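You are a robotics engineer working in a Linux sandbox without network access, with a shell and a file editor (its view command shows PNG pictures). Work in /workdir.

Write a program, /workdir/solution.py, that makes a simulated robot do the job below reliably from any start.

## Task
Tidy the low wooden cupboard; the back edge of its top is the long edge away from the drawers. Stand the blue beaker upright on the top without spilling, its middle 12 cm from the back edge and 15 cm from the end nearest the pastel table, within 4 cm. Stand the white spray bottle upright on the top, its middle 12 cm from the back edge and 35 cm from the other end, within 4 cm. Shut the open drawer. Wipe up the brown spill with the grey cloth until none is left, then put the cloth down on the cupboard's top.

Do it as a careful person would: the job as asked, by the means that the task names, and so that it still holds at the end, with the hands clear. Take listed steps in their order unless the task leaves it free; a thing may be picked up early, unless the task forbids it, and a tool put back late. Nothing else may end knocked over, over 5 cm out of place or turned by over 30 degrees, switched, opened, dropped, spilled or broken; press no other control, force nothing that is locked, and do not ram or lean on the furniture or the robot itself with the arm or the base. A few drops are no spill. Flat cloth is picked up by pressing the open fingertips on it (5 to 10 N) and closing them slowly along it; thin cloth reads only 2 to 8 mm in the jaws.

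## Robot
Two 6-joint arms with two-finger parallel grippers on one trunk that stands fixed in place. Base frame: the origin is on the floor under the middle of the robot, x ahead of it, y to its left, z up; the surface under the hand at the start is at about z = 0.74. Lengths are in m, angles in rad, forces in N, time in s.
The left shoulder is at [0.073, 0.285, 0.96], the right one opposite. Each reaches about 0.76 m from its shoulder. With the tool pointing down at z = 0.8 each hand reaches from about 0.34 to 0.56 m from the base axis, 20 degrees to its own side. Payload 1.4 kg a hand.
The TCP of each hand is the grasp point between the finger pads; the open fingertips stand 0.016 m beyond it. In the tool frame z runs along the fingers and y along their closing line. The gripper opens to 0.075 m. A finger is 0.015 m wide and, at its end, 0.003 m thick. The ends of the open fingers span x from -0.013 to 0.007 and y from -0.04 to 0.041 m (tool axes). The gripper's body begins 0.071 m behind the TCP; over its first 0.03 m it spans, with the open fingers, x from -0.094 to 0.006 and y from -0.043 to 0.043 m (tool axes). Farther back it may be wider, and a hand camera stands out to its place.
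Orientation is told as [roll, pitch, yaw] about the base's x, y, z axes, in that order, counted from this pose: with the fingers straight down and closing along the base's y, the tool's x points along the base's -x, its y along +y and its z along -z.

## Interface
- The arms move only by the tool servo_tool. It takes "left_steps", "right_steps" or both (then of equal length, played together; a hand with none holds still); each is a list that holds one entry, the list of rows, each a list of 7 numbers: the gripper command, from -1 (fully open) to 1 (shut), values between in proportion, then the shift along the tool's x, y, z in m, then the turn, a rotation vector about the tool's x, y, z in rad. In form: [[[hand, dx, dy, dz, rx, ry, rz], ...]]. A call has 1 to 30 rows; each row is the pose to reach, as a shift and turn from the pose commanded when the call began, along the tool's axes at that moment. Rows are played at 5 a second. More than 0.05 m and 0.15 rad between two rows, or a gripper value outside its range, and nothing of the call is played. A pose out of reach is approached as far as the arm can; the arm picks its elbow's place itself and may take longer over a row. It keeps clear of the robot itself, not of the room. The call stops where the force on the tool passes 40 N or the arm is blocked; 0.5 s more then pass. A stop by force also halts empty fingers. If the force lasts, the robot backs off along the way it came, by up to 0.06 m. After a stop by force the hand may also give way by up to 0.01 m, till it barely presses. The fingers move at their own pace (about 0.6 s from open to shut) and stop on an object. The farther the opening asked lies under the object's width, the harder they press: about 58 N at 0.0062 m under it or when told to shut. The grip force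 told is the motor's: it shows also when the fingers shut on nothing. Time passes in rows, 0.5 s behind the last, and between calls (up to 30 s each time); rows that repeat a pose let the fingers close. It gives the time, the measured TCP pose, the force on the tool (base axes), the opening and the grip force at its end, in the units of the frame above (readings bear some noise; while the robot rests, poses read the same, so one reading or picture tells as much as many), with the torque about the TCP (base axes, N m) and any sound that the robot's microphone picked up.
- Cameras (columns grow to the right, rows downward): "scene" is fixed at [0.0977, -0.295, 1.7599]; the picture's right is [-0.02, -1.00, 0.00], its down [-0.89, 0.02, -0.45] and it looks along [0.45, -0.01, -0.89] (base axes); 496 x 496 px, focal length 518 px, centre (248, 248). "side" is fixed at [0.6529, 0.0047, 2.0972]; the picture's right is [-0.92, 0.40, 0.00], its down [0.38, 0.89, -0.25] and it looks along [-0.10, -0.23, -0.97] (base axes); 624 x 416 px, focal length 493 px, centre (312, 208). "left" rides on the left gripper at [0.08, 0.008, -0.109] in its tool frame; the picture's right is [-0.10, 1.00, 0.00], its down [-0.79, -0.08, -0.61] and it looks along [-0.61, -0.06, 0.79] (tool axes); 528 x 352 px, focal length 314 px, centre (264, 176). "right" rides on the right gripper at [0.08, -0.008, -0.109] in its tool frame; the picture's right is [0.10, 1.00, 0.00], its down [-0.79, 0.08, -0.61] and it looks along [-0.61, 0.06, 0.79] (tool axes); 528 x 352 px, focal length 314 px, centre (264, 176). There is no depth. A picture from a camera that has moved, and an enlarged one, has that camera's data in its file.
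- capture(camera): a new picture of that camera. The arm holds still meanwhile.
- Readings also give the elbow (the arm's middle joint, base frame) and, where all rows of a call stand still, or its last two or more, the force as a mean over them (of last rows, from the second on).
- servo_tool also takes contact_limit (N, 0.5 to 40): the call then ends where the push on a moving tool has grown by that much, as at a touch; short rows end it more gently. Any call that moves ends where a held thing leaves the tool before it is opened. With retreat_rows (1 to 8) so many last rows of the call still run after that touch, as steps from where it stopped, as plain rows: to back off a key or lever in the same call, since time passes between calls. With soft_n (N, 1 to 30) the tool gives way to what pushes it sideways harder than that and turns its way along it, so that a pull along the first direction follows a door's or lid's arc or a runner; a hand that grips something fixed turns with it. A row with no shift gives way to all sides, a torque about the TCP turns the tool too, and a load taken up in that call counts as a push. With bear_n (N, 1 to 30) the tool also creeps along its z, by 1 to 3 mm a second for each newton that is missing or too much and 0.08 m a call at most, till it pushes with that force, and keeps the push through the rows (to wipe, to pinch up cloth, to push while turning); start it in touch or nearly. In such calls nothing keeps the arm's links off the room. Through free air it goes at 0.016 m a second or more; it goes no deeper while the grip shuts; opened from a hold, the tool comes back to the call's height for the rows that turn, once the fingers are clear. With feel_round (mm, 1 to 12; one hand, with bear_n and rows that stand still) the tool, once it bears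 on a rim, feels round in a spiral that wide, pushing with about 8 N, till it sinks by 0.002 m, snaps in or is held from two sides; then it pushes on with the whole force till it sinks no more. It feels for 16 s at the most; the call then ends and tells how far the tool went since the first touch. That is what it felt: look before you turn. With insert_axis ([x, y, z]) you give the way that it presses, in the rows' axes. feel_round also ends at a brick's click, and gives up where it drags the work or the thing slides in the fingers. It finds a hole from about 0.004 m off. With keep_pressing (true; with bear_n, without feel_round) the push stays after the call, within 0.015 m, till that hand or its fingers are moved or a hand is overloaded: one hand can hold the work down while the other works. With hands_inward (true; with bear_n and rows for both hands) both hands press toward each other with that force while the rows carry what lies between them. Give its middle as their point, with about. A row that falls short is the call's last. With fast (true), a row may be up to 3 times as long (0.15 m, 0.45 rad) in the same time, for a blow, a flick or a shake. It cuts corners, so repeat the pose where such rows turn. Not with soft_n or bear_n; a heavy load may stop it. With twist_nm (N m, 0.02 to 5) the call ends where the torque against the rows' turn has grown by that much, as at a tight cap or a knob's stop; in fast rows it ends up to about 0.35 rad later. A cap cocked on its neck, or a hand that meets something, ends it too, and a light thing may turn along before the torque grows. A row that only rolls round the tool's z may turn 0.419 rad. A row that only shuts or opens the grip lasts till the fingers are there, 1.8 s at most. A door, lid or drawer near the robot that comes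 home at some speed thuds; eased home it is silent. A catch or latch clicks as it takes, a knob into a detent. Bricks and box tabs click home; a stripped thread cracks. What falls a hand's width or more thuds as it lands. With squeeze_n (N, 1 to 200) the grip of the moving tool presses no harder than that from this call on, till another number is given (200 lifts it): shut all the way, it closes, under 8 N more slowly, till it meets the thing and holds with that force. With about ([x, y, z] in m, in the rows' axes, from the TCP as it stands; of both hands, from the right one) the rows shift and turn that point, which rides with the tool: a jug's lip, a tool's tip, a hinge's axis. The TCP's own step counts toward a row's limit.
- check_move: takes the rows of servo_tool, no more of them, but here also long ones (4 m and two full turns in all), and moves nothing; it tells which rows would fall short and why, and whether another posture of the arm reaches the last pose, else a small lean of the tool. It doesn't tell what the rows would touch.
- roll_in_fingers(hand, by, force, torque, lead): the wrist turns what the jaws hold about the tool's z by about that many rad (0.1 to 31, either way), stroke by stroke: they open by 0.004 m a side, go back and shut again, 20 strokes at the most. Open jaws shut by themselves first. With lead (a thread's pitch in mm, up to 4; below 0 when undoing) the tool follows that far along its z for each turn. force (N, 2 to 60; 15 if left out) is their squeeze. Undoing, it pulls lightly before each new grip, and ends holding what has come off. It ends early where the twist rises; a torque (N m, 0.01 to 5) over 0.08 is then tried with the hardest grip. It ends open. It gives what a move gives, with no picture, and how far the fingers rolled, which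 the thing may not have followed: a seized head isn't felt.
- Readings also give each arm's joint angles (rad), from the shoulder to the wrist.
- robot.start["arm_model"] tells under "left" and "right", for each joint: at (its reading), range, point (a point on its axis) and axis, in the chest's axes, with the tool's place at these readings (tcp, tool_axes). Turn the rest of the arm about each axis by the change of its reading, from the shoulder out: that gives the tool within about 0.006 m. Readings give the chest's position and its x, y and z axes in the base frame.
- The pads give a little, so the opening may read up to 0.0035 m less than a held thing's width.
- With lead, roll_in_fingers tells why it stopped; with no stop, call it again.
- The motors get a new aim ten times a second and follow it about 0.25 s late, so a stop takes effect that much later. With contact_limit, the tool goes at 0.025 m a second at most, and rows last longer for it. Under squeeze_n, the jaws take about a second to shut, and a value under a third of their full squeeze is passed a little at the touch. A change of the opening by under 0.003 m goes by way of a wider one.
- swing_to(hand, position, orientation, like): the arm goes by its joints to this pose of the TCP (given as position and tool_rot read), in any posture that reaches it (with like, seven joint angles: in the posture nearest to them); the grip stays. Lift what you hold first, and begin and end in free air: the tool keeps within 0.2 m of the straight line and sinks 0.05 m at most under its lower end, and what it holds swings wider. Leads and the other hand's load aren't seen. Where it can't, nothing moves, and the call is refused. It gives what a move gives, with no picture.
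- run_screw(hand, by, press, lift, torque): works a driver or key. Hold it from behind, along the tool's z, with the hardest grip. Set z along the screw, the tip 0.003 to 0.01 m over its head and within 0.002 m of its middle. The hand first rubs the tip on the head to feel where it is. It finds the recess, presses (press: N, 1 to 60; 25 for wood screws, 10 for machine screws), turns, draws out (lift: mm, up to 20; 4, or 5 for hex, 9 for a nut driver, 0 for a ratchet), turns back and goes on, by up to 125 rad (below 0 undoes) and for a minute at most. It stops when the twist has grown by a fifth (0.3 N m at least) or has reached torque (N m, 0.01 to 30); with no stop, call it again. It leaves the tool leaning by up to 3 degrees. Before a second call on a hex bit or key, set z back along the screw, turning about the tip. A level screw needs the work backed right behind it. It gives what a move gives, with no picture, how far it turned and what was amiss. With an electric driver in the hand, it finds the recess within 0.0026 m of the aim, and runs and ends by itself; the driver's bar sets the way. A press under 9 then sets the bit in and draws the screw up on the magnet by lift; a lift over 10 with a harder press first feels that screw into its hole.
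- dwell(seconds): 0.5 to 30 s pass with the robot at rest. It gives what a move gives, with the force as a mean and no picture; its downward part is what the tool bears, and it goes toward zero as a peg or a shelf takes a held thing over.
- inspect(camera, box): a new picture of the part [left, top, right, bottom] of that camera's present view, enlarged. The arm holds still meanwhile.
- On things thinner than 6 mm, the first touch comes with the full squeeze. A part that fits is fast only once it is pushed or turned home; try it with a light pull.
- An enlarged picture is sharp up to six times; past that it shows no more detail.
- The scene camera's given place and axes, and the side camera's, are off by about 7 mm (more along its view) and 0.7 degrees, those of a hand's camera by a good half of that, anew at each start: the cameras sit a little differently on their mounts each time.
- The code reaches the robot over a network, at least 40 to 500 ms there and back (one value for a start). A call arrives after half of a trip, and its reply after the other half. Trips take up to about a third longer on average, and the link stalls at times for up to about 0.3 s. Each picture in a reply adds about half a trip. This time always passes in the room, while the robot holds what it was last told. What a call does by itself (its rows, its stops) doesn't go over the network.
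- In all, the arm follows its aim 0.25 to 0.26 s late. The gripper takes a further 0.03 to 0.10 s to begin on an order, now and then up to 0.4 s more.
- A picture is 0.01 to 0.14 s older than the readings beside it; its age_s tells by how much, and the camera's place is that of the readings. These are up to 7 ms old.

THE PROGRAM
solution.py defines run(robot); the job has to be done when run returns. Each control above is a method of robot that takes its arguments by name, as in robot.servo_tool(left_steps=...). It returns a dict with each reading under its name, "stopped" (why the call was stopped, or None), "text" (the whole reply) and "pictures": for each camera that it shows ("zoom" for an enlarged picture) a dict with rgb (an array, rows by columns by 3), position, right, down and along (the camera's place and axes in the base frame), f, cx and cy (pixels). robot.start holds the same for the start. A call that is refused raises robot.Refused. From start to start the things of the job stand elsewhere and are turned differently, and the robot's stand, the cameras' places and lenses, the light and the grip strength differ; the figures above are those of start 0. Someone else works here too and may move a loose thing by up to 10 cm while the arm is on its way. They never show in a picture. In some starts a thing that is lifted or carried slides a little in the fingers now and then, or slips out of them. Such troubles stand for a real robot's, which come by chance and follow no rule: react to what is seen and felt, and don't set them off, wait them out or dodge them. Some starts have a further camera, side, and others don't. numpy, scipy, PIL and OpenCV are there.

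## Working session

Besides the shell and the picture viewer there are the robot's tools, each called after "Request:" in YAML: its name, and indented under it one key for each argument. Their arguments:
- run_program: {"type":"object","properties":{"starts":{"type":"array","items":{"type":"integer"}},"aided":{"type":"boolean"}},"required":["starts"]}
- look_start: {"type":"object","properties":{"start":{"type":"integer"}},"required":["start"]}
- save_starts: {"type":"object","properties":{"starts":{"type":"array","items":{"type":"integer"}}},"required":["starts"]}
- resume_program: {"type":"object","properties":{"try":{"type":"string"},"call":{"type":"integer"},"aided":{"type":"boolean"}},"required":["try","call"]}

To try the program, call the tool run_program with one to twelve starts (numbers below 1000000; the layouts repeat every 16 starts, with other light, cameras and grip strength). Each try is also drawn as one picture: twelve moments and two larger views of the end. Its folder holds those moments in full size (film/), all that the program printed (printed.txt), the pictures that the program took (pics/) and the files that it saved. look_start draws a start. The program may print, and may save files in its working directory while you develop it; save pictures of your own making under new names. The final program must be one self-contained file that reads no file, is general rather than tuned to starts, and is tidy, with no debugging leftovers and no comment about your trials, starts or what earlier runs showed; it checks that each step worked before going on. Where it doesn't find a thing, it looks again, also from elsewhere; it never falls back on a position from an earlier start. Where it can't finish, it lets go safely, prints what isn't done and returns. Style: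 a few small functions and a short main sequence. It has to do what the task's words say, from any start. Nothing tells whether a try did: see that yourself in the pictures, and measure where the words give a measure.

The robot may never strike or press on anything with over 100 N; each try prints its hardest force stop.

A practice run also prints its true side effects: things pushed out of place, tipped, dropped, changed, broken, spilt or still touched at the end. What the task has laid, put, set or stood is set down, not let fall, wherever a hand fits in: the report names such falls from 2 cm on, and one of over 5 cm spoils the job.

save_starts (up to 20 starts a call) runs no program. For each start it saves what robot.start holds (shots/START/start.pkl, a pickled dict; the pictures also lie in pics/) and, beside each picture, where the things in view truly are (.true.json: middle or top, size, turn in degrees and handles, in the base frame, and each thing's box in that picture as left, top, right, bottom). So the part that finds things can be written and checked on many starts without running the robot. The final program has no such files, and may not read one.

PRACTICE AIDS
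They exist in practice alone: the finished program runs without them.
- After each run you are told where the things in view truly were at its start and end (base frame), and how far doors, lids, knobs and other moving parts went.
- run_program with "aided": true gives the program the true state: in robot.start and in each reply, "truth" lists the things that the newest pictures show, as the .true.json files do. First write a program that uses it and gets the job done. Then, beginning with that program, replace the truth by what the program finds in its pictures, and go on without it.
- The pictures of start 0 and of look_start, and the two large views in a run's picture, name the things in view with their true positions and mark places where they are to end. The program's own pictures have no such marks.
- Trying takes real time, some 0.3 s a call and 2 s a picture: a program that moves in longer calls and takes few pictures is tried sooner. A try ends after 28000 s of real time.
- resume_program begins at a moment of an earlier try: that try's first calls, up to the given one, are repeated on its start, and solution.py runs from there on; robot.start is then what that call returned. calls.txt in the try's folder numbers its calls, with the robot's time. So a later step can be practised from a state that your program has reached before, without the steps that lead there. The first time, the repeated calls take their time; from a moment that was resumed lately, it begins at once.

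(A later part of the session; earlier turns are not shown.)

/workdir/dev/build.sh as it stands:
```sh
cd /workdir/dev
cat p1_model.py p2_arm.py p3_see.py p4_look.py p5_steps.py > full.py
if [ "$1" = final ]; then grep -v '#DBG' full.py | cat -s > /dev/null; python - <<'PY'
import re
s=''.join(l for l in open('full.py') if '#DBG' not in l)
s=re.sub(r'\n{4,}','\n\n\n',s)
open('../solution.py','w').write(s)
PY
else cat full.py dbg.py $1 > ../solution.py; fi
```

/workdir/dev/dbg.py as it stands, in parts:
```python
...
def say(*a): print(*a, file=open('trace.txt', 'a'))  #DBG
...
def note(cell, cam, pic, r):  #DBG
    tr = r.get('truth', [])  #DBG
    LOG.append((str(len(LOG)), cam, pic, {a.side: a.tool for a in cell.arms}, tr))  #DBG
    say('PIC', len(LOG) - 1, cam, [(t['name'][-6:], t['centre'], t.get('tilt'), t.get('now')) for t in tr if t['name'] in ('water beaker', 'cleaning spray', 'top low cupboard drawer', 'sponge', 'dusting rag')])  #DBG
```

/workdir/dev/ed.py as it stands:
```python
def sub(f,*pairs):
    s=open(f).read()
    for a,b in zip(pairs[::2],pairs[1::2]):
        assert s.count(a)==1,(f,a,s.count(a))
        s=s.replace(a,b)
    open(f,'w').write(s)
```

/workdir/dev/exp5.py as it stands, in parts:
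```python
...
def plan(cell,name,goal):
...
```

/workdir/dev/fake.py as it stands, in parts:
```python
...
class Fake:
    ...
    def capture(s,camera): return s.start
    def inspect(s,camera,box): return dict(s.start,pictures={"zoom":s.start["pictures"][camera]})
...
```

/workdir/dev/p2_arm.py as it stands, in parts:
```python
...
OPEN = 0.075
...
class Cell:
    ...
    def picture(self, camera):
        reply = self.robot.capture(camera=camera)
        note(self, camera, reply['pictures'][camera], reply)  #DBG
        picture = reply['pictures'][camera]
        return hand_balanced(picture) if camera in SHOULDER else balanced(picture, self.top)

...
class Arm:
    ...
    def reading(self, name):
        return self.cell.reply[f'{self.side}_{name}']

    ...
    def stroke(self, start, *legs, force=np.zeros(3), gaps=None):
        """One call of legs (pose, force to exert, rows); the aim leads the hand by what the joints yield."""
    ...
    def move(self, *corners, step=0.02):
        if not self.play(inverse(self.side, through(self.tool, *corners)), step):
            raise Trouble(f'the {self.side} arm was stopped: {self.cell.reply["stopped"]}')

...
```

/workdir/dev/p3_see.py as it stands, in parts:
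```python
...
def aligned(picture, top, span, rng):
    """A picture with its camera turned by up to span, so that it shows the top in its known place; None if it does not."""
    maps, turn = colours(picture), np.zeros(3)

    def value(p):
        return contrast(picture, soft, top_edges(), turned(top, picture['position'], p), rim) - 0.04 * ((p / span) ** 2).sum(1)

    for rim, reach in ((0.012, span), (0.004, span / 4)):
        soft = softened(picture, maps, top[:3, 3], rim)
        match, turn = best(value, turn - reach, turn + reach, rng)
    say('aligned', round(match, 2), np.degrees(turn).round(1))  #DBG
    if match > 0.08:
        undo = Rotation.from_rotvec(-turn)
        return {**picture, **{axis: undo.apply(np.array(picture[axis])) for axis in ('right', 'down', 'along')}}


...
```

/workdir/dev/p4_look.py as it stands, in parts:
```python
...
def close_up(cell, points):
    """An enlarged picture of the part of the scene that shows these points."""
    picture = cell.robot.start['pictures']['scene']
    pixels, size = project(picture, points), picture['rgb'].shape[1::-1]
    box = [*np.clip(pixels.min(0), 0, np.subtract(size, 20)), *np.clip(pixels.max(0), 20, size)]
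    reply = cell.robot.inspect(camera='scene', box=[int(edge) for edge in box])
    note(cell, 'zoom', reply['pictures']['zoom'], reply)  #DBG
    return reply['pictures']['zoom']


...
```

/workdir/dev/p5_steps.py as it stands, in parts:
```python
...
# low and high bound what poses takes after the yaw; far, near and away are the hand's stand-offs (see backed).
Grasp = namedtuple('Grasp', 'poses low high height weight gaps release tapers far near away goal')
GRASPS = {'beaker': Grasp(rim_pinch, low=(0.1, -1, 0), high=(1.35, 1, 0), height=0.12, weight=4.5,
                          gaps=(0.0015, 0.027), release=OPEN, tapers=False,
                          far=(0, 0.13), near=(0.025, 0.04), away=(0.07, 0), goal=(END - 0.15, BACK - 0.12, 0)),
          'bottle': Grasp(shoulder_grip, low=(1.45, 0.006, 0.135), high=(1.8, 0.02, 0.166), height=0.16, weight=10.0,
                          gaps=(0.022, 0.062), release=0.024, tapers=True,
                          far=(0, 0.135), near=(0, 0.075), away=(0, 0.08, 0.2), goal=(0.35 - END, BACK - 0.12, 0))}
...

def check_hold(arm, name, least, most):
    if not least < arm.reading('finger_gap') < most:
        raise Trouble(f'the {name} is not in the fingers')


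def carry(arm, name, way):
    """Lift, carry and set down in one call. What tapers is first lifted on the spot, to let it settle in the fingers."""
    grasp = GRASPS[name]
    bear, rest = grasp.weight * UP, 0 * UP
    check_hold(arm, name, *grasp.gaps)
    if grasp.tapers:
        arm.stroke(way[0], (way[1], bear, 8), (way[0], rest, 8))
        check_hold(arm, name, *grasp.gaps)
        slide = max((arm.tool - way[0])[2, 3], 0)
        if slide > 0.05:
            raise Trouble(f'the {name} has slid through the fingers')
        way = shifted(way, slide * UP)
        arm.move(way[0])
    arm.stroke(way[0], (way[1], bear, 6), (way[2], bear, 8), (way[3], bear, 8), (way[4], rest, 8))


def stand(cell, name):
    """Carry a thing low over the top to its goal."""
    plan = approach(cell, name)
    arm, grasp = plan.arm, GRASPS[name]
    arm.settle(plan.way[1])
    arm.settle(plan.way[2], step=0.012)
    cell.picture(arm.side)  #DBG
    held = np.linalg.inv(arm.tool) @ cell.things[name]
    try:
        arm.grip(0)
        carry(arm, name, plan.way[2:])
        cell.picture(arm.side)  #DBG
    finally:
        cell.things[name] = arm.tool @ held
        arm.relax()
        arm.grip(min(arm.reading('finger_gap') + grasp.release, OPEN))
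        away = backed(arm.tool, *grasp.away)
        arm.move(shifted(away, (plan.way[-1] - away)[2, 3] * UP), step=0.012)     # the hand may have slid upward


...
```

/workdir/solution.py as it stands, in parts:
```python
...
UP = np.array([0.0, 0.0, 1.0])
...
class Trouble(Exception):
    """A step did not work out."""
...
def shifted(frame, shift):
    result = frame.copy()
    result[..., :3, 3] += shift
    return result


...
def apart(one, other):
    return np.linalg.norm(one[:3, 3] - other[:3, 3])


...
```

```bash
cd /workdir; cat > dev/t_settle.py <<'E'
import glob,re,os
for d in sorted(glob.glob('runs/0*')):
    f=d+'/trace.txt'
    if not os.path.exists(f): continue
    L=open(f).read().split('\n'); step=''
    mv=[]
    for l in L:
        if l.startswith('STEP'): step=l
        m=re.match(r'\s+([lr]) (\d+) t ([\d.]+) \[(.*?)\].* gap ([\d.]+) .*lag \[.*?\](.*)',l)
        if m: mv.append((step,int(m[2]),[float(x) for x in m[4].split(',')],float(m[5]),m[6].strip()))
    for i,(s,n,p,g,rest) in enumerate(mv):
        if 'bottle' in s and i>1 and mv[i-2][3]>0.072 and mv[i-1][3]<0.065 and mv[i-1][1]==1:
            out=[f'grip {mv[i-1][3]*1000:.1f}']
            for k in range(i,min(i+3,len(mv))):
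                if mv[k][1]>3: out.append(f'| n{mv[k][1]} gap {mv[k][3]*1000:.1f} dz {1000*(mv[k][2][2]-mv[i-1][2][2]):.0f} {mv[k][4][:60]}')
            print(d[5:],*out)
E
python dev/t_settle.py
```

```text
030_start0 grip 44.4 | n30 gap 44.3 dz 4 
030_start1 grip 44.8 | n30 gap 44.8 dz -5 
031_start10 grip 47.6 | n30 gap 29.6 dz 29 
031_start11 grip 43.0 | n30 gap 41.0 dz 2 
031_start14 grip 36.9 | n6 gap 75.2 dz -15 
031_start14 grip 39.8 | n30 gap 30.0 dz 10 
031_start2 grip 43.3 | n30 gap 43.3 dz -0 
031_start4 grip 44.0 | n30 gap 43.9 dz 1 
031_start7 grip 39.8 | n30 gap 40.0 dz -4 
031_start9 grip 41.4 | n30 gap 40.9 dz -3 
032_start17 grip 45.9 | n16 gap 45.9 dz 1  | n30 gap 45.9 dz -5 
032_start19 grip 43.1 | n16 gap 43.0 dz 1  | n30 gap 42.9 dz -1 
032_start21 grip 45.7 | n16 gap 45.7 dz 1  | n30 gap 45.7 dz 5 
032_start23 grip 36.8 | n16 gap 36.8 dz 0  | n30 gap 36.8 dz -4 
032_start24 grip 39.7 | n16 gap 39.7 dz -1  | n30 gap 40.2 dz -1 
032_start26 grip 46.5 | n16 gap 31.2 dz 24  | n30 gap 31.2 dz 30 
032_start28 grip 43.4 | n16 gap 43.4 dz 0  | n30 gap 43.4 dz -1 
032_start29 grip 43.8 | n16 gap 43.9 dz 1  | n30 gap 42.3 dz 1 
032_start30 grip 47.8 | n16 gap 46.0 dz 1  | n30 gap 43.4 dz 3 
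032_start31 grip 37.8 | n16 gap 37.8 dz -0  | n30 gap 37.8 dz 5 
032_start36 grip 45.3 | n16 gap 43.3 dz 2  | n30 gap 42.9 dz 2 
032_start6 grip 34.7 | n16 gap 34.7 dz 0  | n30 gap 34.7 dz 8 
033_start112 grip 38.5 | n16 gap 38.6 dz 0  | n30 gap 37.2 dz 5 
033_start39 grip 41.0 | n16 gap 41.0 dz 1  | n30 gap 41.0 dz -4 
033_start41 grip 45.4 | n16 gap 45.4 dz -0  | n30 gap 45.4 dz -4 
033_start47 grip 47.0 | n16 gap 47.0 dz 0  | n30 gap 46.0 dz 6 
033_start50 grip 45.3 | n16 gap 45.3 dz 0  | n30 gap 45.3 dz 0 
033_start52 grip 44.8 | n16 gap 42.9 dz 1  | n30 gap 42.8 dz 1 
033_start56 grip 42.1 | n16 gap 41.4 dz 0  | n30 gap 41.5 dz -0 
033_start60 grip 50.1 | n16 gap 49.4 dz 1  | n30 gap 49.5 dz -0 
033_start67 grip 47.0 | n16 gap 41.0 dz 6  | n30 gap 0.1 dz 148 stopped in row 19 (right hand): the held thing left the tool
033_start67 grip 48.2 | n16 gap 48.2 dz 1  | n30 gap 48.2 dz -0 
033_start70 grip 44.2 | n16 gap 44.2 dz 0  | n30 gap 44.2 dz 7 
033_start81 grip 46.5 | n16 gap 46.5 dz 0  | n30 gap 46.5 dz -5 
033_start93 grip 49.0 | n16 gap 48.2 dz 0  | n30 gap 48.1 dz -1 
035_start0 grip 38.3 | n16 gap 38.3 dz 0  | n30 gap 38.4 dz 3 
035_start1 grip 43.4 | n16 gap 43.4 dz -0  | n30 gap 43.4 dz -5 
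035_start10 grip 49.9 | n16 gap 49.7 dz -0  | n30 gap 0.0 dz 142 stopped in row 14 (right hand): the held thing left the tool
035_start10 grip 43.3 | n16 gap 43.3 dz 1  | n30 gap 43.3 dz 6 
035_start2 grip 43.7 | n16 gap 43.7 dz 0  | n30 gap 43.7 dz -1 
035_start47 grip 48.1 | n16 gap 48.1 dz -0  | n30 gap 48.1 dz 3 
035_start52 grip 46.0 | n16 gap 43.8 dz 3  | n30 gap 43.3 dz 2 
036_start0 grip 42.7 | n16 gap 42.7 dz -0  | n30 gap 42.6 dz 2 
036_start10 grip 50.2 | n16 gap 29.8 dz 28  | n30 gap 29.6 dz 34 
036_start2 grip 44.6 | n16 gap 44.6 dz 0  | n30 gap 44.6 dz -0 
036_start8 grip 40.1 | n16 gap 40.1 dz 0  | n30 gap 39.8 dz -1 
041_start135 grip 38.4 | n16 gap 38.4 dz 1  | n30 gap 38.4 dz -4 
041_start138 grip 43.1 | n16 gap 31.1 dz 11  | n30 gap 30.8 dz 16 
041_start143 grip 39.2 | n16 gap 39.2 dz 0  | n30 gap 39.2 dz 4 
041_start144 grip 46.5 | n16 gap 40.3 dz 2  | n30 gap 40.3 dz 2 
041_start148 grip 43.9 | n16 gap 44.0 dz 0  | n30 gap 43.7 dz 0 
041_start149 grip 45.0 | n16 gap 45.0 dz 1  | n30 gap 45.0 dz 3 
041_start150 grip 43.3 | n16 gap 43.3 dz 1  | n30 gap 43.3 dz 7 
041_start153 grip 45.3 | n16 gap 45.3 dz 0  | n30 gap 43.9 dz -1 
041_start155 grip 42.4 | n16 gap 41.7 dz 1  | n30 gap 41.6 dz 1 
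041_start158 grip 50.2 | n16 gap 48.7 dz 1  | n30 gap 47.5 dz 1 
043_start160 grip 42.5 | n16 gap 42.3 dz 1  | n30 gap 40.9 dz 5 
043_start161 grip 45.0 | n16 gap 45.0 dz 0  | n30 gap 45.0 dz -5 
043_start162 grip 43.4 | n16 gap 43.3 dz 1  | n30 gap 43.3 dz -1 
043_start163 grip 37.8 | n16 gap 37.6 dz 2  | n30 gap 37.4 dz 1 
043_start164 grip 35.9 | n16 gap 35.5 dz -0  | n30 gap 35.5 dz -1 
043_start165 grip 43.6 | n16 gap 43.6 dz 0  | n30 gap 43.6 dz 3 
043_start166 grip 38.8 | n16 gap 38.8 dz -1  | n30 gap 38.8 dz 6 
043_start168 grip 41.3 | n16 gap 41.2 dz 0  | n30 gap 41.2 dz -2 
043_start169 grip 44.0 | n16 gap 44.0 dz 0  | n30 gap 44.0 dz -4 
043_start170 grip 54.8 | n16 gap 52.7 dz 3  | n30 gap 33.0 dz 48 
043_start173 grip 46.9 | n16 gap 46.6 dz 0  | n30 gap 46.3 dz -1 
043_start175 grip 38.0 | n16 gap 38.0 dz 0  | n30 gap 38.0 dz 4 
044_start10 grip 45.8 | n16 gap 32.3 dz 40  | n30 gap 32.3 dz 48 
044_start135 grip 38.2 | n16 gap 38.2 dz 0  | n30 gap 38.2 dz -4 
044_start150 grip 44.2 | n16 gap 44.2 dz 0  | n30 gap 44.2 dz 8 
044_start160 grip 45.1 | n16 gap 45.1 dz 0  | n30 gap 44.8 dz 3 
044_start162 grip 43.5 | n16 gap 43.5 dz 0  | n30 gap 43.5 dz -1 
044_start166 grip 38.3 | n16 gap 38.3 dz -0  | n30 gap 38.3 dz 6 
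044_start169 grip 42.9 | n16 gap 42.9 dz 0  | n30 gap 42.9 dz -4 
044_start170 grip 53.1 | n16 gap 50.8 dz 4  | n30 gap 50.9 dz 5 
044_start175 grip 40.2 | n16 gap 40.2 dz 0  | n30 gap 40.1 dz 4 
044_start23 grip 38.5 | n16 gap 38.5 dz 1  | n30 gap 38.5 dz -4 
044_start28 grip 43.6 | n16 gap 43.2 dz -0  | n30 gap 43.2 dz -1 
044_start67 grip 45.8 | n16 gap 41.0 dz 5  | n30 gap 41.0 dz 4 
045_start10 grip 46.0 | n16 gap 29.8 dz 23  | n30 gap 29.8 dz 28 
045_start135 grip 38.1 | n16 gap 38.1 dz 0  | n30 gap 38.1 dz -5 
045_start160 grip 41.1 | n16 gap 41.1 dz -0  | n30 gap 36.7 dz 9 
045_start162 grip 44.0 | n16 gap 44.0 dz 0  | n30 gap 44.0 dz -1 
045_start166 grip 38.9 | n16 gap 38.9 dz -0  | n30 gap 37.6 dz 10 
045_start170 grip 52.3 | n16 gap 50.9 dz 2  | n30 gap 50.7 dz 6 
045_start181 grip 48.0 | n16 gap 48.0 dz 0  | n30 gap 48.0 dz 4 
045_start183 grip 40.8 | n16 gap 40.8 dz 1  | n30 gap 40.8 dz -4 
045_start190 grip 45.1 | n16 gap 40.4 dz 4  | n30 gap 40.3 dz 3 
045_start191 grip 38.0 | n16 gap 32.0 dz 34  | n30 gap 32.1 dz 40 
045_start191 grip 43.7 | n16 gap 43.2 dz 1  | n30 gap 43.0 dz 1 
045_start28 grip 43.3 | n16 gap 43.3 dz 0  | n30 gap 43.3 dz -1 
049_start1047 grip 42.7 | n16 gap 42.7 dz 0  | n30 gap 42.7 dz -5 
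049_start1063 grip 40.3 | n16 gap 40.3 dz 0  | n30 gap 40.3 dz -5 
049_start173 grip 46.0 | n16 gap 45.7 dz 0  | n30 gap 45.5 dz -1 
049_start185 grip 45.4 | n16 gap 45.4 dz -0  | n30 gap 45.3 dz -4 
049_start2009 grip 43.8 | n16 gap 43.8 dz 0  | n30 gap 43.8 dz -4 
049_start2023 grip 40.2 | n16 gap 40.2 dz 1  | n30 gap 40.2 dz -4 
049_start2035 grip 38.0 | n16 gap 37.9 dz 0  | n30 gap 38.0 dz 0 
049_start2037 grip 42.7 | n16 gap 42.7 dz 0  | n30 gap 42.7 dz 2 
049_start23 grip 37.5 | n16 gap 37.5 dz 0  | n30 gap 37.5 dz -5 
049_start999 grip 39.5 | n16 gap 39.5 dz 0  | n30 gap 39.5 dz -4 
```

```bash
cd /workdir; sed "s/'bottle' in s/'beaker' in s/" dev/t_settle.py > dev/t_settle2.py; python dev/t_settle2.py | awk '{print $1,$3,$7,$3-$7,$9,$10,$11}' | sort -k4 -n -r | head -14
cd dev; for f in p1_model p2_arm p3_see p4_look p5_steps; do cp $f.py old7_$f.py; done
cat > e.py <<'E'
from ed import sub
sub('p3_see.py', "if match > 0.08:", "if match > 0.065:")
s=open('p5_steps.py').read()
a=s.index("def check_hold"); b=s.index("def stand(cell")
s=s[:a]+'''def check_hold(arm, name, least, most):
    """The opening of the fingers, which must be that of the held thing."""
    gap = arm.reading('finger_gap')
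    if not least < gap < most:
        raise Trouble(f'the {name} is not in the fingers')
    return gap


def lift(arm, name, way):
    """Lift a thing and return the way, raised by how far it slid. If it is felt to slide, it is set down and lifted anew."""
    grasp, taken = GRASPS[name], way[0]
    bear = grasp.weight * UP
    for _ in range(3):
        gap = check_hold(arm, name, *grasp.gaps)
        arm.stroke(way[0], (way[1], bear, 7))
        if gap - check_hold(arm, name, *grasp.gaps) < 0.004:
            return way
        say('SLID')  #DBG
        arm.stroke(way[1], (way[0], 0 * UP, 8), force=bear)
        way = shifted(way, max((arm.tool - way[0])[2, 3], 0) * UP)
        if apart(way[0], taken) > 0.05:
            break
        arm.move(way[0])
    raise Trouble(f'the {name} slides through the fingers')


def carry(arm, name, way):
    bear = GRASPS[name].weight * UP
    _, lifted, halfway, over, goal = lift(arm, name, way)
    arm.stroke(lifted, (halfway, bear, 8), (over, bear, 8), (goal, 0 * UP, 8), force=bear)
    check_hold(arm, name, *GRASPS[name].gaps)


'''+s[b:]
open('p5_steps.py','w').write(s)
sub('p5_steps.py', "carry(arm, name, plan.way[2:])", "carry(arm, name, plan.way[2:-1])",
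    "gaps release tapers far", "gaps release far",
    "release=OPEN, tapers=False,", "release=OPEN,",
    "release=0.024, tapers=True,", "release=0.024,")
sub('p2_arm.py', """        reply = self.robot.capture(camera=camera)
        note(self, camera, reply['pictures'][camera], reply)  #DBG
        picture = reply['pictures'][camera]
""", """        picture = self.robot.capture(camera=camera)['pictures'][camera]
        note(self, camera, picture, self.reply)  #DBG
""")
sub('p4_look.py', """    reply = cell.robot.inspect(camera='scene', box=[int(edge) for edge in box])
    note(cell, 'zoom', reply['pictures']['zoom'], reply)  #DBG
    return reply['pictures']['zoom']
""", """    reply = cell.robot.inspect(camera='scene', box=[int(edge) for edge in box])
    note(cell, 'zoom', reply['pictures']['zoom'], reply)  #DBG
    return reply['pictures']['zoom']
""")
E
python e.py; cat dbg.py; bash build.sh; python -m py_compile ../solution.py && echo ok
```

```text
044_start169 11.4 5.9 5.5 8  
043_start163 5.0 0.0 5 32 stopped in
031_start7 11.6 6.6 5 6  
036_start10 4.9 0.0 4.9 44 stopped in
032_start17 9.9 6.4 3.5 6  
045_start183 10.7 7.3 3.4 2  
033_start39 9.7 6.4 3.3 4  
041_start153 9.2 6.4 2.8 6  
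044_start160 4.5 2.1 2.4 21  
049_start2009 8.8 6.5 2.3 4  
049_start1047 8.5 6.2 2.3 4  
049_start2023 10.8 8.6 2.2 3  
041_start135 8.3 6.1 2.2 6  
032_start23 4.1 2.5 1.6 4  
import pickle  #DBG
np.set_printoptions(precision=4, suppress=True, linewidth=250)  #DBG
LOG, MOVES, TRUE = [], [], {}  #DBG
def say(*a): print(*a, file=open('trace.txt', 'a'))  #DBG
def dump(): pickle.dump((LOG, MOVES), open('log.pkl', 'wb'))  #DBG
def note(cell, cam, pic, r):  #DBG
    tr = r.get('truth', [])  #DBG
    LOG.append((str(len(LOG)), cam, pic, {a.side: a.tool for a in cell.arms}, tr))  #DBG
    say('PIC', len(LOG) - 1, cam, [(t['name'][-6:], t['centre'], t.get('tilt'), t.get('now')) for t in tr if t['name'] in ('water beaker', 'cleaning spray', 'top low cupboard drawer', 'sponge', 'dusting rag')])  #DBG
ok
```

Request:
run_program:
  starts: [10,26,138,170,67,191,163,169,7,160,190,144]

```text
start 10: the program ran to its end; ended at 557 s after 268 calls; force stops 0; side effects: none; picture: runs/050_start10/film.png
truly, at the start (base frame, m): water beaker middle [0.631, -0.565, 0.805], turned -62.0 degrees; low cupboard top top [0.506, -0.435, 0.74], turned -135.0 degrees; cleaning spray middle [0.772, -0.385, 0.875], turned 63.0 degrees; top low cupboard drawer middle [0.371, -0.301, 0.355], slid to 0.1 (shut 0.0, open 0.365); dusting rag middle [0.637, -0.173, 0.743]; sponge middle [0.366, -0.511, 0.756]; right low cupboard door middle [0.181, -0.425, 0.61], turned to 0.0 degrees (shut 0.0, open 108.0)
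truly, at the end (base frame, m): water beaker middle [0.385, -0.709, 0.805], turned -91.0 degrees; low cupboard top top [0.506, -0.435, 0.74], turned -135.0 degrees; cleaning spray middle [0.621, -0.428, 0.875], turned -29.0 degrees; top low cupboard drawer middle [0.442, -0.371, 0.355], slid to -0.0 (shut 0.0, open 0.365); dusting rag middle [0.61, -0.219, 0.753]
truly, parts that move: top low cupboard drawer slides from 0 (shut) to 365 (open) mm: 100 at the start, -0 to 100 on the way, -0 at the end; right low cupboard door turns from 0 (shut) to 108 (open) degrees: 0 at the start, 0 to 0 on the way, 0 at the end; cleaning spray trigger turns from 0 (shut) to 20 (open) degrees: -0 at the start, -0 to -0 on the way, -0 at the end; left low cupboard door turns from 0 (shut) to 108 (open) degrees: 0 at the start, 0 to 0 on the way, 0 at the end
Trouble: row 1 steps farther than a row can; nothing moved
Trouble: row 1 steps farther than a row can; nothing moved
Trouble: row 1 steps farther than a row can; nothing moved
Trouble: row 1 steps farther than a row can; nothing moved
Trouble: row 1 steps farther than a row can; nothing moved
Done: stand the beaker at its place
Done: stand the bottle at its place
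Done: shut the drawer
Done: wipe up the spill and put the cloth down

start 26: the program ran to its end; ended at 424 s after 203 calls; force stops 0; side effects: none; picture: runs/050_start26/film.png
truly, at the start (base frame, m): water beaker middle [0.631, -0.565, 0.805], turned -62.0 degrees; low cupboard top top [0.506, -0.435, 0.74], turned -135.0 degrees; cleaning spray middle [0.772, -0.385, 0.875], turned 63.0 degrees; top low cupboard drawer middle [0.371, -0.301, 0.355], slid to 0.1 (shut 0.0, open 0.365); dusting rag middle [0.637, -0.173, 0.743]; sponge middle [0.366, -0.511, 0.756]; right low cupboard door middle [0.181, -0.425, 0.61], turned to 0.0 degrees (shut 0.0, open 108.0)
truly, at the end (base frame, m): water beaker middle [0.382, -0.718, 0.805], turned -102.0 degrees; low cupboard top top [0.506, -0.435, 0.74], turned -135.0 degrees; cleaning spray middle [0.629, -0.437, 0.875], turned -20.0 degrees; top low cupboard drawer middle [0.442, -0.371, 0.355], slid to -0.0 (shut 0.0, open 0.365); dusting rag middle [0.603, -0.225, 0.755]
truly, parts that move: top low cupboard drawer slides from 0 (shut) to 365 (open) mm: 100 at the start, -0 to 100 on the way, -0 at the end; right low cupboard door turns from 0 (shut) to 108 (open) degrees: 0 at the start, 0 to 0 on the way, 0 at the end; cleaning spray trigger turns from 0 (shut) to 20 (open) degrees: -0 at the start, -0 to -0 on the way, -0 at the end; left low cupboard door turns from 0 (shut) to 108 (open) degrees: 0 at the start, 0 to 0 on the way, 0 at the end; bottom low cupboard drawer slides from 0 (shut) to 365 (open) mm: 0 at the start, 0 to 0 on the way, 0 at the end
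Trouble: row 1 steps farther than a row can; nothing moved
Trouble: row 1 steps farther than a row can; nothing moved
Done: stand the beaker at its place
Done: stand the bottle at its place
Done: shut the drawer
Done: wipe up the spill and put the cloth down

start 138: the program ran to its end; ended at 601 s after 293 calls; force stops 0; side effects: none; picture: runs/050_start138/film.png
truly, at the start (base frame, m): water beaker middle [0.632, -0.565, 0.805], turned -62.0 degrees; low cupboard top top [0.506, -0.435, 0.74], turned -135.0 degrees; cleaning spray middle [0.772, -0.385, 0.875], turned 63.0 degrees; top low cupboard drawer middle [0.371, -0.3, 0.355], slid to 0.1 (shut 0.0, open 0.365); dusting rag middle [0.637, -0.172, 0.743]; sponge middle [0.366, -0.51, 0.756]; right low cupboard door middle [0.181, -0.425, 0.61], turned to 0.0 degrees (shut 0.0, open 108.0); left low cupboard door middle [0.496, -0.11, 0.61], turned to 0.0 degrees (shut 0.0, open 108.0); spare rice jar middle [-0.065, -0.843, 0.807], turned -135.0 degrees
truly, at the end (base frame, m): water beaker middle [0.385, -0.708, 0.805], turned -93.0 degrees; low cupboard top top [0.506, -0.435, 0.74], turned -135.0 degrees; cleaning spray middle [0.664, -0.443, 0.875], turned 165.0 degrees; top low cupboard drawer middle [0.442, -0.371, 0.355], slid to -0.0 (shut 0.0, open 0.365); dusting rag middle [0.589, -0.224, 0.754]
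truly, parts that move: top low cupboard drawer slides from 0 (shut) to 365 (open) mm: 100 at the start, -0 to 100 on the way, -0 at the end; right low cupboard door turns from 0 (shut) to 108 (open) degrees: 0 at the start, 0 to 0 on the way, 0 at the end; left low cupboard door turns from 0 (shut) to 108 (open) degrees: 0 at the start, 0 to 0 on the way, 0 at the end; cleaning spray trigger turns from 0 (shut) to 20 (open) degrees: -0 at the start, -0 to -0 on the way, -0 at the end
Trouble: row 1 steps farther than a row can; nothing moved
Trouble: row 1 steps farther than a row can; nothing moved
Trouble: row 1 steps farther than a row can; nothing moved
Trouble: row 1 steps farther than a row can; nothing moved
Trouble: row 1 steps farther than a row can; nothing moved
Trouble: row 1 steps farther than a row can; nothing moved
Trouble: row 1 steps farther than a row can; nothing moved
Done: stand the beaker at its place
Done: stand the bottle at its place
Done: shut the drawer
Done: wipe up the spill and put the cloth down

start 170: the program ran to its end; ended at 843 s after 371 calls; force stops 0; side effects: none; picture: runs/050_start170/film.png
truly, at the start (base frame, m): water beaker middle [0.632, -0.565, 0.805], turned -62.0 degrees; low cupboard top top [0.506, -0.435, 0.74], turned -135.0 degrees; cleaning spray middle [0.772, -0.385, 0.875], turned 63.0 degrees; top low cupboard drawer middle [0.371, -0.3, 0.355], slid to 0.1 (shut 0.0, open 0.365); dusting rag middle [0.637, -0.172, 0.743]; sponge middle [0.366, -0.51, 0.756]; right low cupboard door middle [0.181, -0.425, 0.61], turned to 0.0 degrees (shut 0.0, open 108.0); lid middle [-0.065, -0.843, 0.877], turned -135.0 degrees; spare rice jar middle [-0.065, -0.843, 0.807], turned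 -135.0 degrees
truly, at the end (base frame, m): water beaker middle [0.372, -0.705, 0.805], turned -107.0 degrees; low cupboard top top [0.506, -0.435, 0.74], turned -135.0 degrees; cleaning spray middle [0.656, -0.411, 0.875], turned 159.0 degrees; top low cupboard drawer middle [0.442, -0.371, 0.355], slid to -0.0 (shut 0.0, open 0.365); dusting rag middle [0.588, -0.209, 0.753]
truly, parts that move: top low cupboard drawer slides from 0 (shut) to 365 (open) mm: 100 at the start, -0 to 100 on the way, -0 at the end; right low cupboard door turns from 0 (shut) to 108 (open) degrees: 0 at the start, 0 to 0 on the way, 0 at the end; cleaning spray trigger turns from 0 (shut) to 20 (open) degrees: -0 at the start, -0 to -0 on the way, -0 at the end; left low cupboard door turns from 0 (shut) to 108 (open) degrees: 0 at the start, 0 to 0 on the way, 0 at the end
Trouble: row 1 steps farther than a row can; nothing moved
Trouble: row 1 steps farther than a row can; nothing moved
Trouble: row 1 steps farther than a row can; nothing moved
Trouble: row 1 steps farther than a row can; nothing moved
Trouble: row 1 steps farther than a row can; nothing moved
Trouble: row 1 steps farther than a row can; nothing moved
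Trouble: row 1 steps farther than a row can; nothing moved
Trouble: row 1 steps farther than a row can; nothing moved
Trouble: row 1 steps farther than a row can; nothing moved
Trouble: row 1 steps farther than a row can; nothing moved
Trouble: row 1 steps farther than a row can; nothing moved
Done: stand the beaker at its place
Done: stand the bottle at its place
Done: shut the drawer
Done: wipe up the spill and put the cloth down

start 67: the program ran to its end; ended at 605 s after 254 calls; force stops 0; side effects: none; picture: runs/050_start67/film.png
truly, at the start (base frame, m): water beaker middle [0.549, -0.459, 0.805], turned -172.0 degrees; low cupboard top top [0.576, -0.293, 0.74], turned -135.0 degrees; cleaning spray middle [0.816, -0.276, 0.875], turned 155.0 degrees; top low cupboard drawer middle [0.442, -0.159, 0.355], slid to 0.1 (shut 0.0, open 0.365); dusting rag middle [0.708, -0.031, 0.743]; sponge middle [0.337, -0.47, 0.756]
truly, at the end (base frame, m): water beaker middle [0.432, -0.57, 0.805], turned 158.0 degrees; low cupboard top top [0.576, -0.293, 0.74], turned -135.0 degrees; cleaning spray middle [0.723, -0.295, 0.875], turned 178.0 degrees; top low cupboard drawer middle [0.513, -0.23, 0.355], slid to -0.0 (shut 0.0, open 0.365); dusting rag middle [0.646, -0.069, 0.754]
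truly, parts that move: top low cupboard drawer slides from 0 (shut) to 365 (open) mm: 100 at the start, -0 to 100 on the way, -0 at the end; cleaning spray trigger turns from 0 (shut) to 20 (open) degrees: -0 at the start, -0 to -0 on the way, -0 at the end; right low cupboard door turns from 0 (shut) to 108 (open) degrees: 0 at the start, 0 to 0 on the way, 0 at the end; left low cupboard door turns from 0 (shut) to 108 (open) degrees: 0 at the start, 0 to 0 on the way, 0 at the end; bottom low cupboard drawer slides from 0 (shut) to 365 (open) mm: 0 at the start, 0 to 0 on the way, 0 at the end
Trouble: the beaker is not in the fingers
Trouble: the beaker is not in the fingers
Trouble: row 1 steps farther than a row can; nothing moved
Trouble: row 1 steps farther than a row can; nothing moved
Trouble: row 1 steps farther than a row can; nothing moved
Done: stand the beaker at its place
Done: stand the bottle at its place
Done: shut the drawer
Done: wipe up the spill and put the cloth down

start 191: the program ran to its end; ended at 277 s after 139 calls; force stops 0; side effects: none; picture: runs/050_start191/film.png
truly, at the start (base frame, m): water beaker middle [0.245, -0.687, 0.805], turned 91.0 degrees; low cupboard top top [0.3, -0.515, 0.74], turned -180.0 degrees; cleaning spray middle [0.572, -0.639, 0.875], turned 17.0 degrees; top low cupboard drawer middle [0.3, -0.325, 0.355], slid to 0.1 (shut 0.0, open 0.365); dusting rag middle [0.578, -0.422, 0.743]; sponge middle [0.1, -0.525, 0.756]
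truly, at the end (base frame, m): water beaker middle [0.006, -0.617, 0.805], turned 53.0 degrees; low cupboard top top [0.3, -0.515, 0.74], turned -180.0 degrees; cleaning spray middle [0.408, -0.615, 0.875], turned -44.0 degrees; top low cupboard drawer middle [0.3, -0.425, 0.355], slid to -0.0 (shut 0.0, open 0.365); dusting rag middle [0.567, -0.433, 0.754]
truly, parts that move: top low cupboard drawer slides from 0 (shut) to 365 (open) mm: 100 at the start, -0 to 100 on the way, -0 at the end; left low cupboard door turns from 0 (shut) to 108 (open) degrees: 0 at the start, 0 to 0 on the way, 0 at the end; cleaning spray trigger turns from 0 (shut) to 20 (open) degrees: -0 at the start, -0 to -0 on the way, -0 at the end; right low cupboard door turns from 0 (shut) to 108 (open) degrees: 0 at the start, 0 to 0 on the way, 0 at the end; bottom low cupboard drawer slides from 0 (shut) to 365 (open) mm: 0 at the start, 0 to 0 on the way, 0 at the end
Done: stand the beaker at its place
Done: stand the bottle at its place
Done: shut the drawer
Done: wipe up the spill and put the cloth down

start 163: the program ran to its end; ended at 315 s after 134 calls; force stops 0; side effects: none; picture: runs/050_start163/film.png
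truly, at the start (base frame, m): water beaker middle [0.549, -0.459, 0.805], turned -172.0 degrees; low cupboard top top [0.576, -0.293, 0.74], turned -135.0 degrees; cleaning spray middle [0.816, -0.276, 0.875], turned 155.0 degrees; top low cupboard drawer middle [0.442, -0.159, 0.355], slid to 0.1 (shut 0.0, open 0.365); dusting rag middle [0.708, -0.031, 0.743]; sponge middle [0.337, -0.47, 0.756]
truly, at the end (base frame, m): water beaker middle [0.433, -0.591, 0.805], turned 159.0 degrees; low cupboard top top [0.576, -0.293, 0.74], turned -135.0 degrees; cleaning spray middle [0.718, -0.302, 0.875], turned 155.0 degrees; top low cupboard drawer middle [0.512, -0.23, 0.355], slid to 0.0003 (shut 0.0, open 0.365); dusting rag middle [0.656, -0.106, 0.755]
truly, parts that move: top low cupboard drawer slides from 0 (shut) to 365 (open) mm: 100 at the start, 0.3 to 100 on the way, 0.3 at the end; cleaning spray trigger turns from 0 (shut) to 20 (open) degrees: -0 at the start, -0 to -0 on the way, -0 at the end; right low cupboard door turns from 0 (shut) to 108 (open) degrees: 0 at the start, 0 to 0 on the way, 0 at the end; left low cupboard door turns from 0 (shut) to 108 (open) degrees: 0 at the start, 0 to 0 on the way, 0 at the end
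Done: stand the beaker at its place
Done: stand the bottle at its place
Done: shut the drawer
Done: wipe up the spill and put the cloth down

start 169: the program ran to its end; ended at 269 s after 152 calls; force stops 0; side effects: none; picture: runs/050_start169/film.png
truly, at the start (base frame, m): water beaker middle [0.699, 0.416, 0.805], turned -33.0 degrees; low cupboard top top [0.506, 0.435, 0.74], turned -45.0 degrees; cleaning spray middle [0.312, 0.791, 0.875], turned -60.0 degrees; top low cupboard drawer middle [0.371, 0.301, 0.355], slid to 0.1 (shut 0.0, open 0.365); dusting rag middle [0.243, 0.566, 0.743]; sponge middle [0.583, 0.294, 0.756]; left low cupboard door middle [0.181, 0.425, 0.61], turned to 0.0 degrees (shut 0.0, open 108.0); right low cupboard door middle [0.496, 0.11, 0.61], turned to 0.0 degrees (shut 0.0, open 108.0)
truly, at the end (base frame, m): water beaker middle [0.786, 0.296, 0.805], turned -62.0 degrees; low cupboard top top [0.506, 0.435, 0.74], turned -45.0 degrees; cleaning spray middle [0.498, 0.586, 0.875], turned -115.0 degrees; top low cupboard drawer middle [0.442, 0.371, 0.355], slid to -0.0 (shut 0.0, open 0.365); dusting rag middle [0.28, 0.549, 0.756]
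truly, parts that move: top low cupboard drawer slides from 0 (shut) to 365 (open) mm: 100 at the start, -0 to 100 on the way, -0 at the end; left low cupboard door turns from 0 (shut) to 108 (open) degrees: 0 at the start, 0 to 0 on the way, 0 at the end; right low cupboard door turns from 0 (shut) to 108 (open) degrees: 0 at the start, 0 to 0 on the way, 0 at the end
Done: stand the beaker at its place
Done: stand the bottle at its place
Done: shut the drawer
Done: wipe up the spill and put the cloth down

start 7: the program ran to its end; ended at 264 s after 150 calls; force stops 0; side effects: none; picture: runs/050_start7/film.png
truly, at the start (base frame, m): water beaker middle [0.764, 0.42, 0.805], turned -134.0 degrees; low cupboard top top [0.506, 0.435, 0.74], turned -45.0 degrees; cleaning spray middle [0.387, 0.731, 0.875], turned 9.0 degrees; top low cupboard drawer middle [0.371, 0.301, 0.355], slid to 0.1 (shut 0.0, open 0.365); dusting rag middle [0.243, 0.566, 0.743]; cleaning spray trigger middle [0.351, 0.726, 0.965], turned to -0.0 degrees (shut 0.0, open 20.0); left low cupboard door middle [0.181, 0.425, 0.61], turned to 0.0 degrees (shut 0.0, open 108.0); sponge middle [0.592, 0.238, 0.756]; right low cupboard door middle [0.496, 0.11, 0.61], turned to 0.0 degrees (shut 0.0, open 108.0)
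truly, at the end (base frame, m): water beaker middle [0.782, 0.307, 0.805], turned -136.0 degrees; low cupboard top top [0.506, 0.435, 0.74], turned -45.0 degrees; cleaning spray middle [0.508, 0.572, 0.875], turned 32.0 degrees; top low cupboard drawer middle [0.442, 0.371, 0.355], slid to -0.0 (shut 0.0, open 0.365); dusting rag middle [0.276, 0.552, 0.757]
truly, parts that move: top low cupboard drawer slides from 0 (shut) to 365 (open) mm: 100 at the start, -0 to 100 on the way, -0 at the end; cleaning spray trigger turns from 0 (shut) to 20 (open) degrees: -0 at the start, -0 to -0 on the way, -0 at the end; left low cupboard door turns from 0 (shut) to 108 (open) degrees: 0 at the start, 0 to 0 on the way, 0 at the end; right low cupboard door turns from 0 (shut) to 108 (open) degrees: 0 at the start, 0 to 0 on the way, 0 at the end
Done: stand the beaker at its place
Done: stand the bottle at its place
Done: shut the drawer
Done: wipe up the spill and put the cloth down

start 160: the program ran to its end; ended at 882 s after 375 calls; force stops 0; side effects: none; picture: runs/050_start160/film.png
truly, at the start (base frame, m): water beaker middle [0.464, -0.585, 0.805], turned 99.0 degrees; low cupboard top top [0.506, -0.364, 0.74], turned -135.0 degrees; cleaning spray middle [0.787, -0.207, 0.875], turned 121.0 degrees; top low cupboard drawer middle [0.371, -0.23, 0.355], slid to 0.1 (shut 0.0, open 0.365); dusting rag middle [0.637, -0.102, 0.743]; sponge middle [0.385, -0.421, 0.756]; lid middle [-0.065, -0.772, 0.877], turned -135.0 degrees; spare rice jar middle [-0.065, -0.772, 0.807], turned -135.0 degrees; left low cupboard door middle [0.496, -0.039, 0.61], turned to 0.0 degrees (shut 0.0, open 108.0); right low cupboard door middle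 [0.181, -0.355, 0.61], turned to 0.0 degrees (shut 0.0, open 108.0)
truly, at the end (base frame, m): water beaker middle [0.371, -0.645, 0.805], turned 83.0 degrees; low cupboard top top [0.506, -0.364, 0.74], turned -135.0 degrees; cleaning spray middle [0.724, -0.235, 0.875], turned 169.0 degrees; top low cupboard drawer middle [0.442, -0.301, 0.355], slid to -0.0 (shut 0.0, open 0.365); dusting rag middle [0.595, -0.134, 0.752]; sponge middle [0.381, -0.429, 0.756]
truly, parts that move: top low cupboard drawer slides from 0 (shut) to 365 (open) mm: 100 at the start, -0 to 100 on the way, -0 at the end; left low cupboard door turns from 0 (shut) to 108 (open) degrees: 0 at the start, 0 to 0 on the way, 0 at the end; right low cupboard door turns from 0 (shut) to 108 (open) degrees: 0 at the start, 0 to 0 on the way, 0 at the end; cleaning spray trigger turns from 0 (shut) to 20 (open) degrees: -0 at the start, -0 to -0 on the way, -0 at the end
Trouble: row 1 steps farther than a row can; nothing moved
Trouble: row 1 steps farther than a row can; nothing moved
Trouble: the bottle is not in the fingers
Trouble: row 1 steps farther than a row can; nothing moved
Trouble: row 1 steps farther than a row can; nothing moved
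Trouble: row 1 steps farther than a row can; nothing moved
Trouble: row 1 steps farther than a row can; nothing moved
Trouble: row 1 steps farther than a row can; nothing moved
Trouble: row 1 steps farther than a row can; nothing moved
Trouble: row 1 steps farther than a row can; nothing moved
Trouble: row 1 steps farther than a row can; nothing moved
Trouble: the right arm was stopped: stopped in row 15 (right hand): the arm was blocked (hand on something outside); the commanded pose is now the measured one
Done: stand the beaker at its place
Not done: stand the bottle at its place
Done: shut the drawer
Done: wipe up the spill and put the cloth down

start 190: the program ran to its end; ended at 476 s after 209 calls; force stops 0; side effects: none; picture: runs/050_start190/film.png
truly, at the start (base frame, m): water beaker middle [0.157, -0.627, 0.805], turned 105.0 degrees; low cupboard top top [0.3, -0.515, 0.74], turned -180.0 degrees; cleaning spray middle [0.698, -0.602, 0.875], turned -131.0 degrees; top low cupboard drawer middle [0.3, -0.325, 0.355], slid to 0.1 (shut 0.0, open 0.365); dusting rag middle [0.578, -0.422, 0.743]; sponge middle [0.055, -0.47, 0.756]
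truly, at the end (base frame, m): water beaker middle [-0.003, -0.617, 0.805], turned 71.0 degrees; low cupboard top top [0.3, -0.515, 0.74], turned -180.0 degrees; cleaning spray middle [0.396, -0.61, 0.875], turned -167.0 degrees; top low cupboard drawer middle [0.3, -0.425, 0.355], slid to 0.0001 (shut 0.0, open 0.365); dusting rag middle [0.564, -0.414, 0.755]; lid middle [-0.392, -0.4, 0.877], turned -180.0 degrees; sponge middle [0.055, -0.47, 0.756]
truly, parts that move: top low cupboard drawer slides from 0 (shut) to 365 (open) mm: 100 at the start, 0.1 to 100 on the way, 0.1 at the end; right low cupboard door turns from 0 (shut) to 108 (open) degrees: 0 at the start, 0 to 0 on the way, 0 at the end; cleaning spray trigger turns from 0 (shut) to 20 (open) degrees: -0 at the start, -0 to -0 on the way, -0 at the end; left low cupboard door turns from 0 (shut) to 108 (open) degrees: 0 at the start, 0 to 0 on the way, 0 at the end
Trouble: row 1 steps farther than a row can; nothing moved
Trouble: row 1 steps farther than a row can; nothing moved
Trouble: row 1 steps farther than a row can; nothing moved
Done: stand the beaker at its place
Done: stand the bottle at its place
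Done: shut the drawer
Done: wipe up the spill and put the cloth down

start 144: the program ran to its end; ended at 560 s after 265 calls; force stops 0; side effects: none; picture: runs/050_start144/film.png
truly, at the start (base frame, m): water beaker middle [0.464, -0.585, 0.805], turned 99.0 degrees; low cupboard top top [0.506, -0.364, 0.74], turned -135.0 degrees; cleaning spray middle [0.787, -0.206, 0.875], turned 121.0 degrees; top low cupboard drawer middle [0.371, -0.23, 0.355], slid to 0.1 (shut 0.0, open 0.365); dusting rag middle [0.637, -0.102, 0.743]; sponge middle [0.385, -0.421, 0.756]; lid middle [-0.065, -0.772, 0.877], turned -135.0 degrees; spare rice jar middle [-0.065, -0.772, 0.807], turned -135.0 degrees; right low cupboard door middle [0.181, -0.355, 0.61], turned to 0.0 degrees (shut 0.0, open 108.0)
truly, at the end (base frame, m): water beaker middle [0.359, -0.64, 0.805], turned 98.0 degrees; low cupboard top top [0.506, -0.364, 0.74], turned -135.0 degrees; cleaning spray middle [0.639, -0.358, 0.875], turned -172.0 degrees; top low cupboard drawer middle [0.441, -0.3, 0.355], slid to 0.0007 (shut 0.0, open 0.365); dusting rag middle [0.596, -0.175, 0.754]; sponge middle [0.385, -0.421, 0.756]
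truly, parts that move: top low cupboard drawer slides from 0 (shut) to 365 (open) mm: 100 at the start, 0.7 to 100 on the way, 0.7 at the end; right low cupboard door turns from 0 (shut) to 108 (open) degrees: 0 at the start, 0 to 0 on the way, 0 at the end; cleaning spray trigger turns from 0 (shut) to 20 (open) degrees: -0 at the start, -0 to -0 on the way, -0 at the end; left low cupboard door turns from 0 (shut) to 108 (open) degrees: 0 at the start, 0 to 0 on the way, 0 at the end
Trouble: row 1 steps farther than a row can; nothing moved
Trouble: row 1 steps farther than a row can; nothing moved
Trouble: row 1 steps farther than a row can; nothing moved
Trouble: row 1 steps farther than a row can; nothing moved
Trouble: row 1 steps farther than a row can; nothing moved
Done: stand the beaker at its place
Done: stand the bottle at its place
Done: shut the drawer
Done: wipe up the spill and put the cloth down
```

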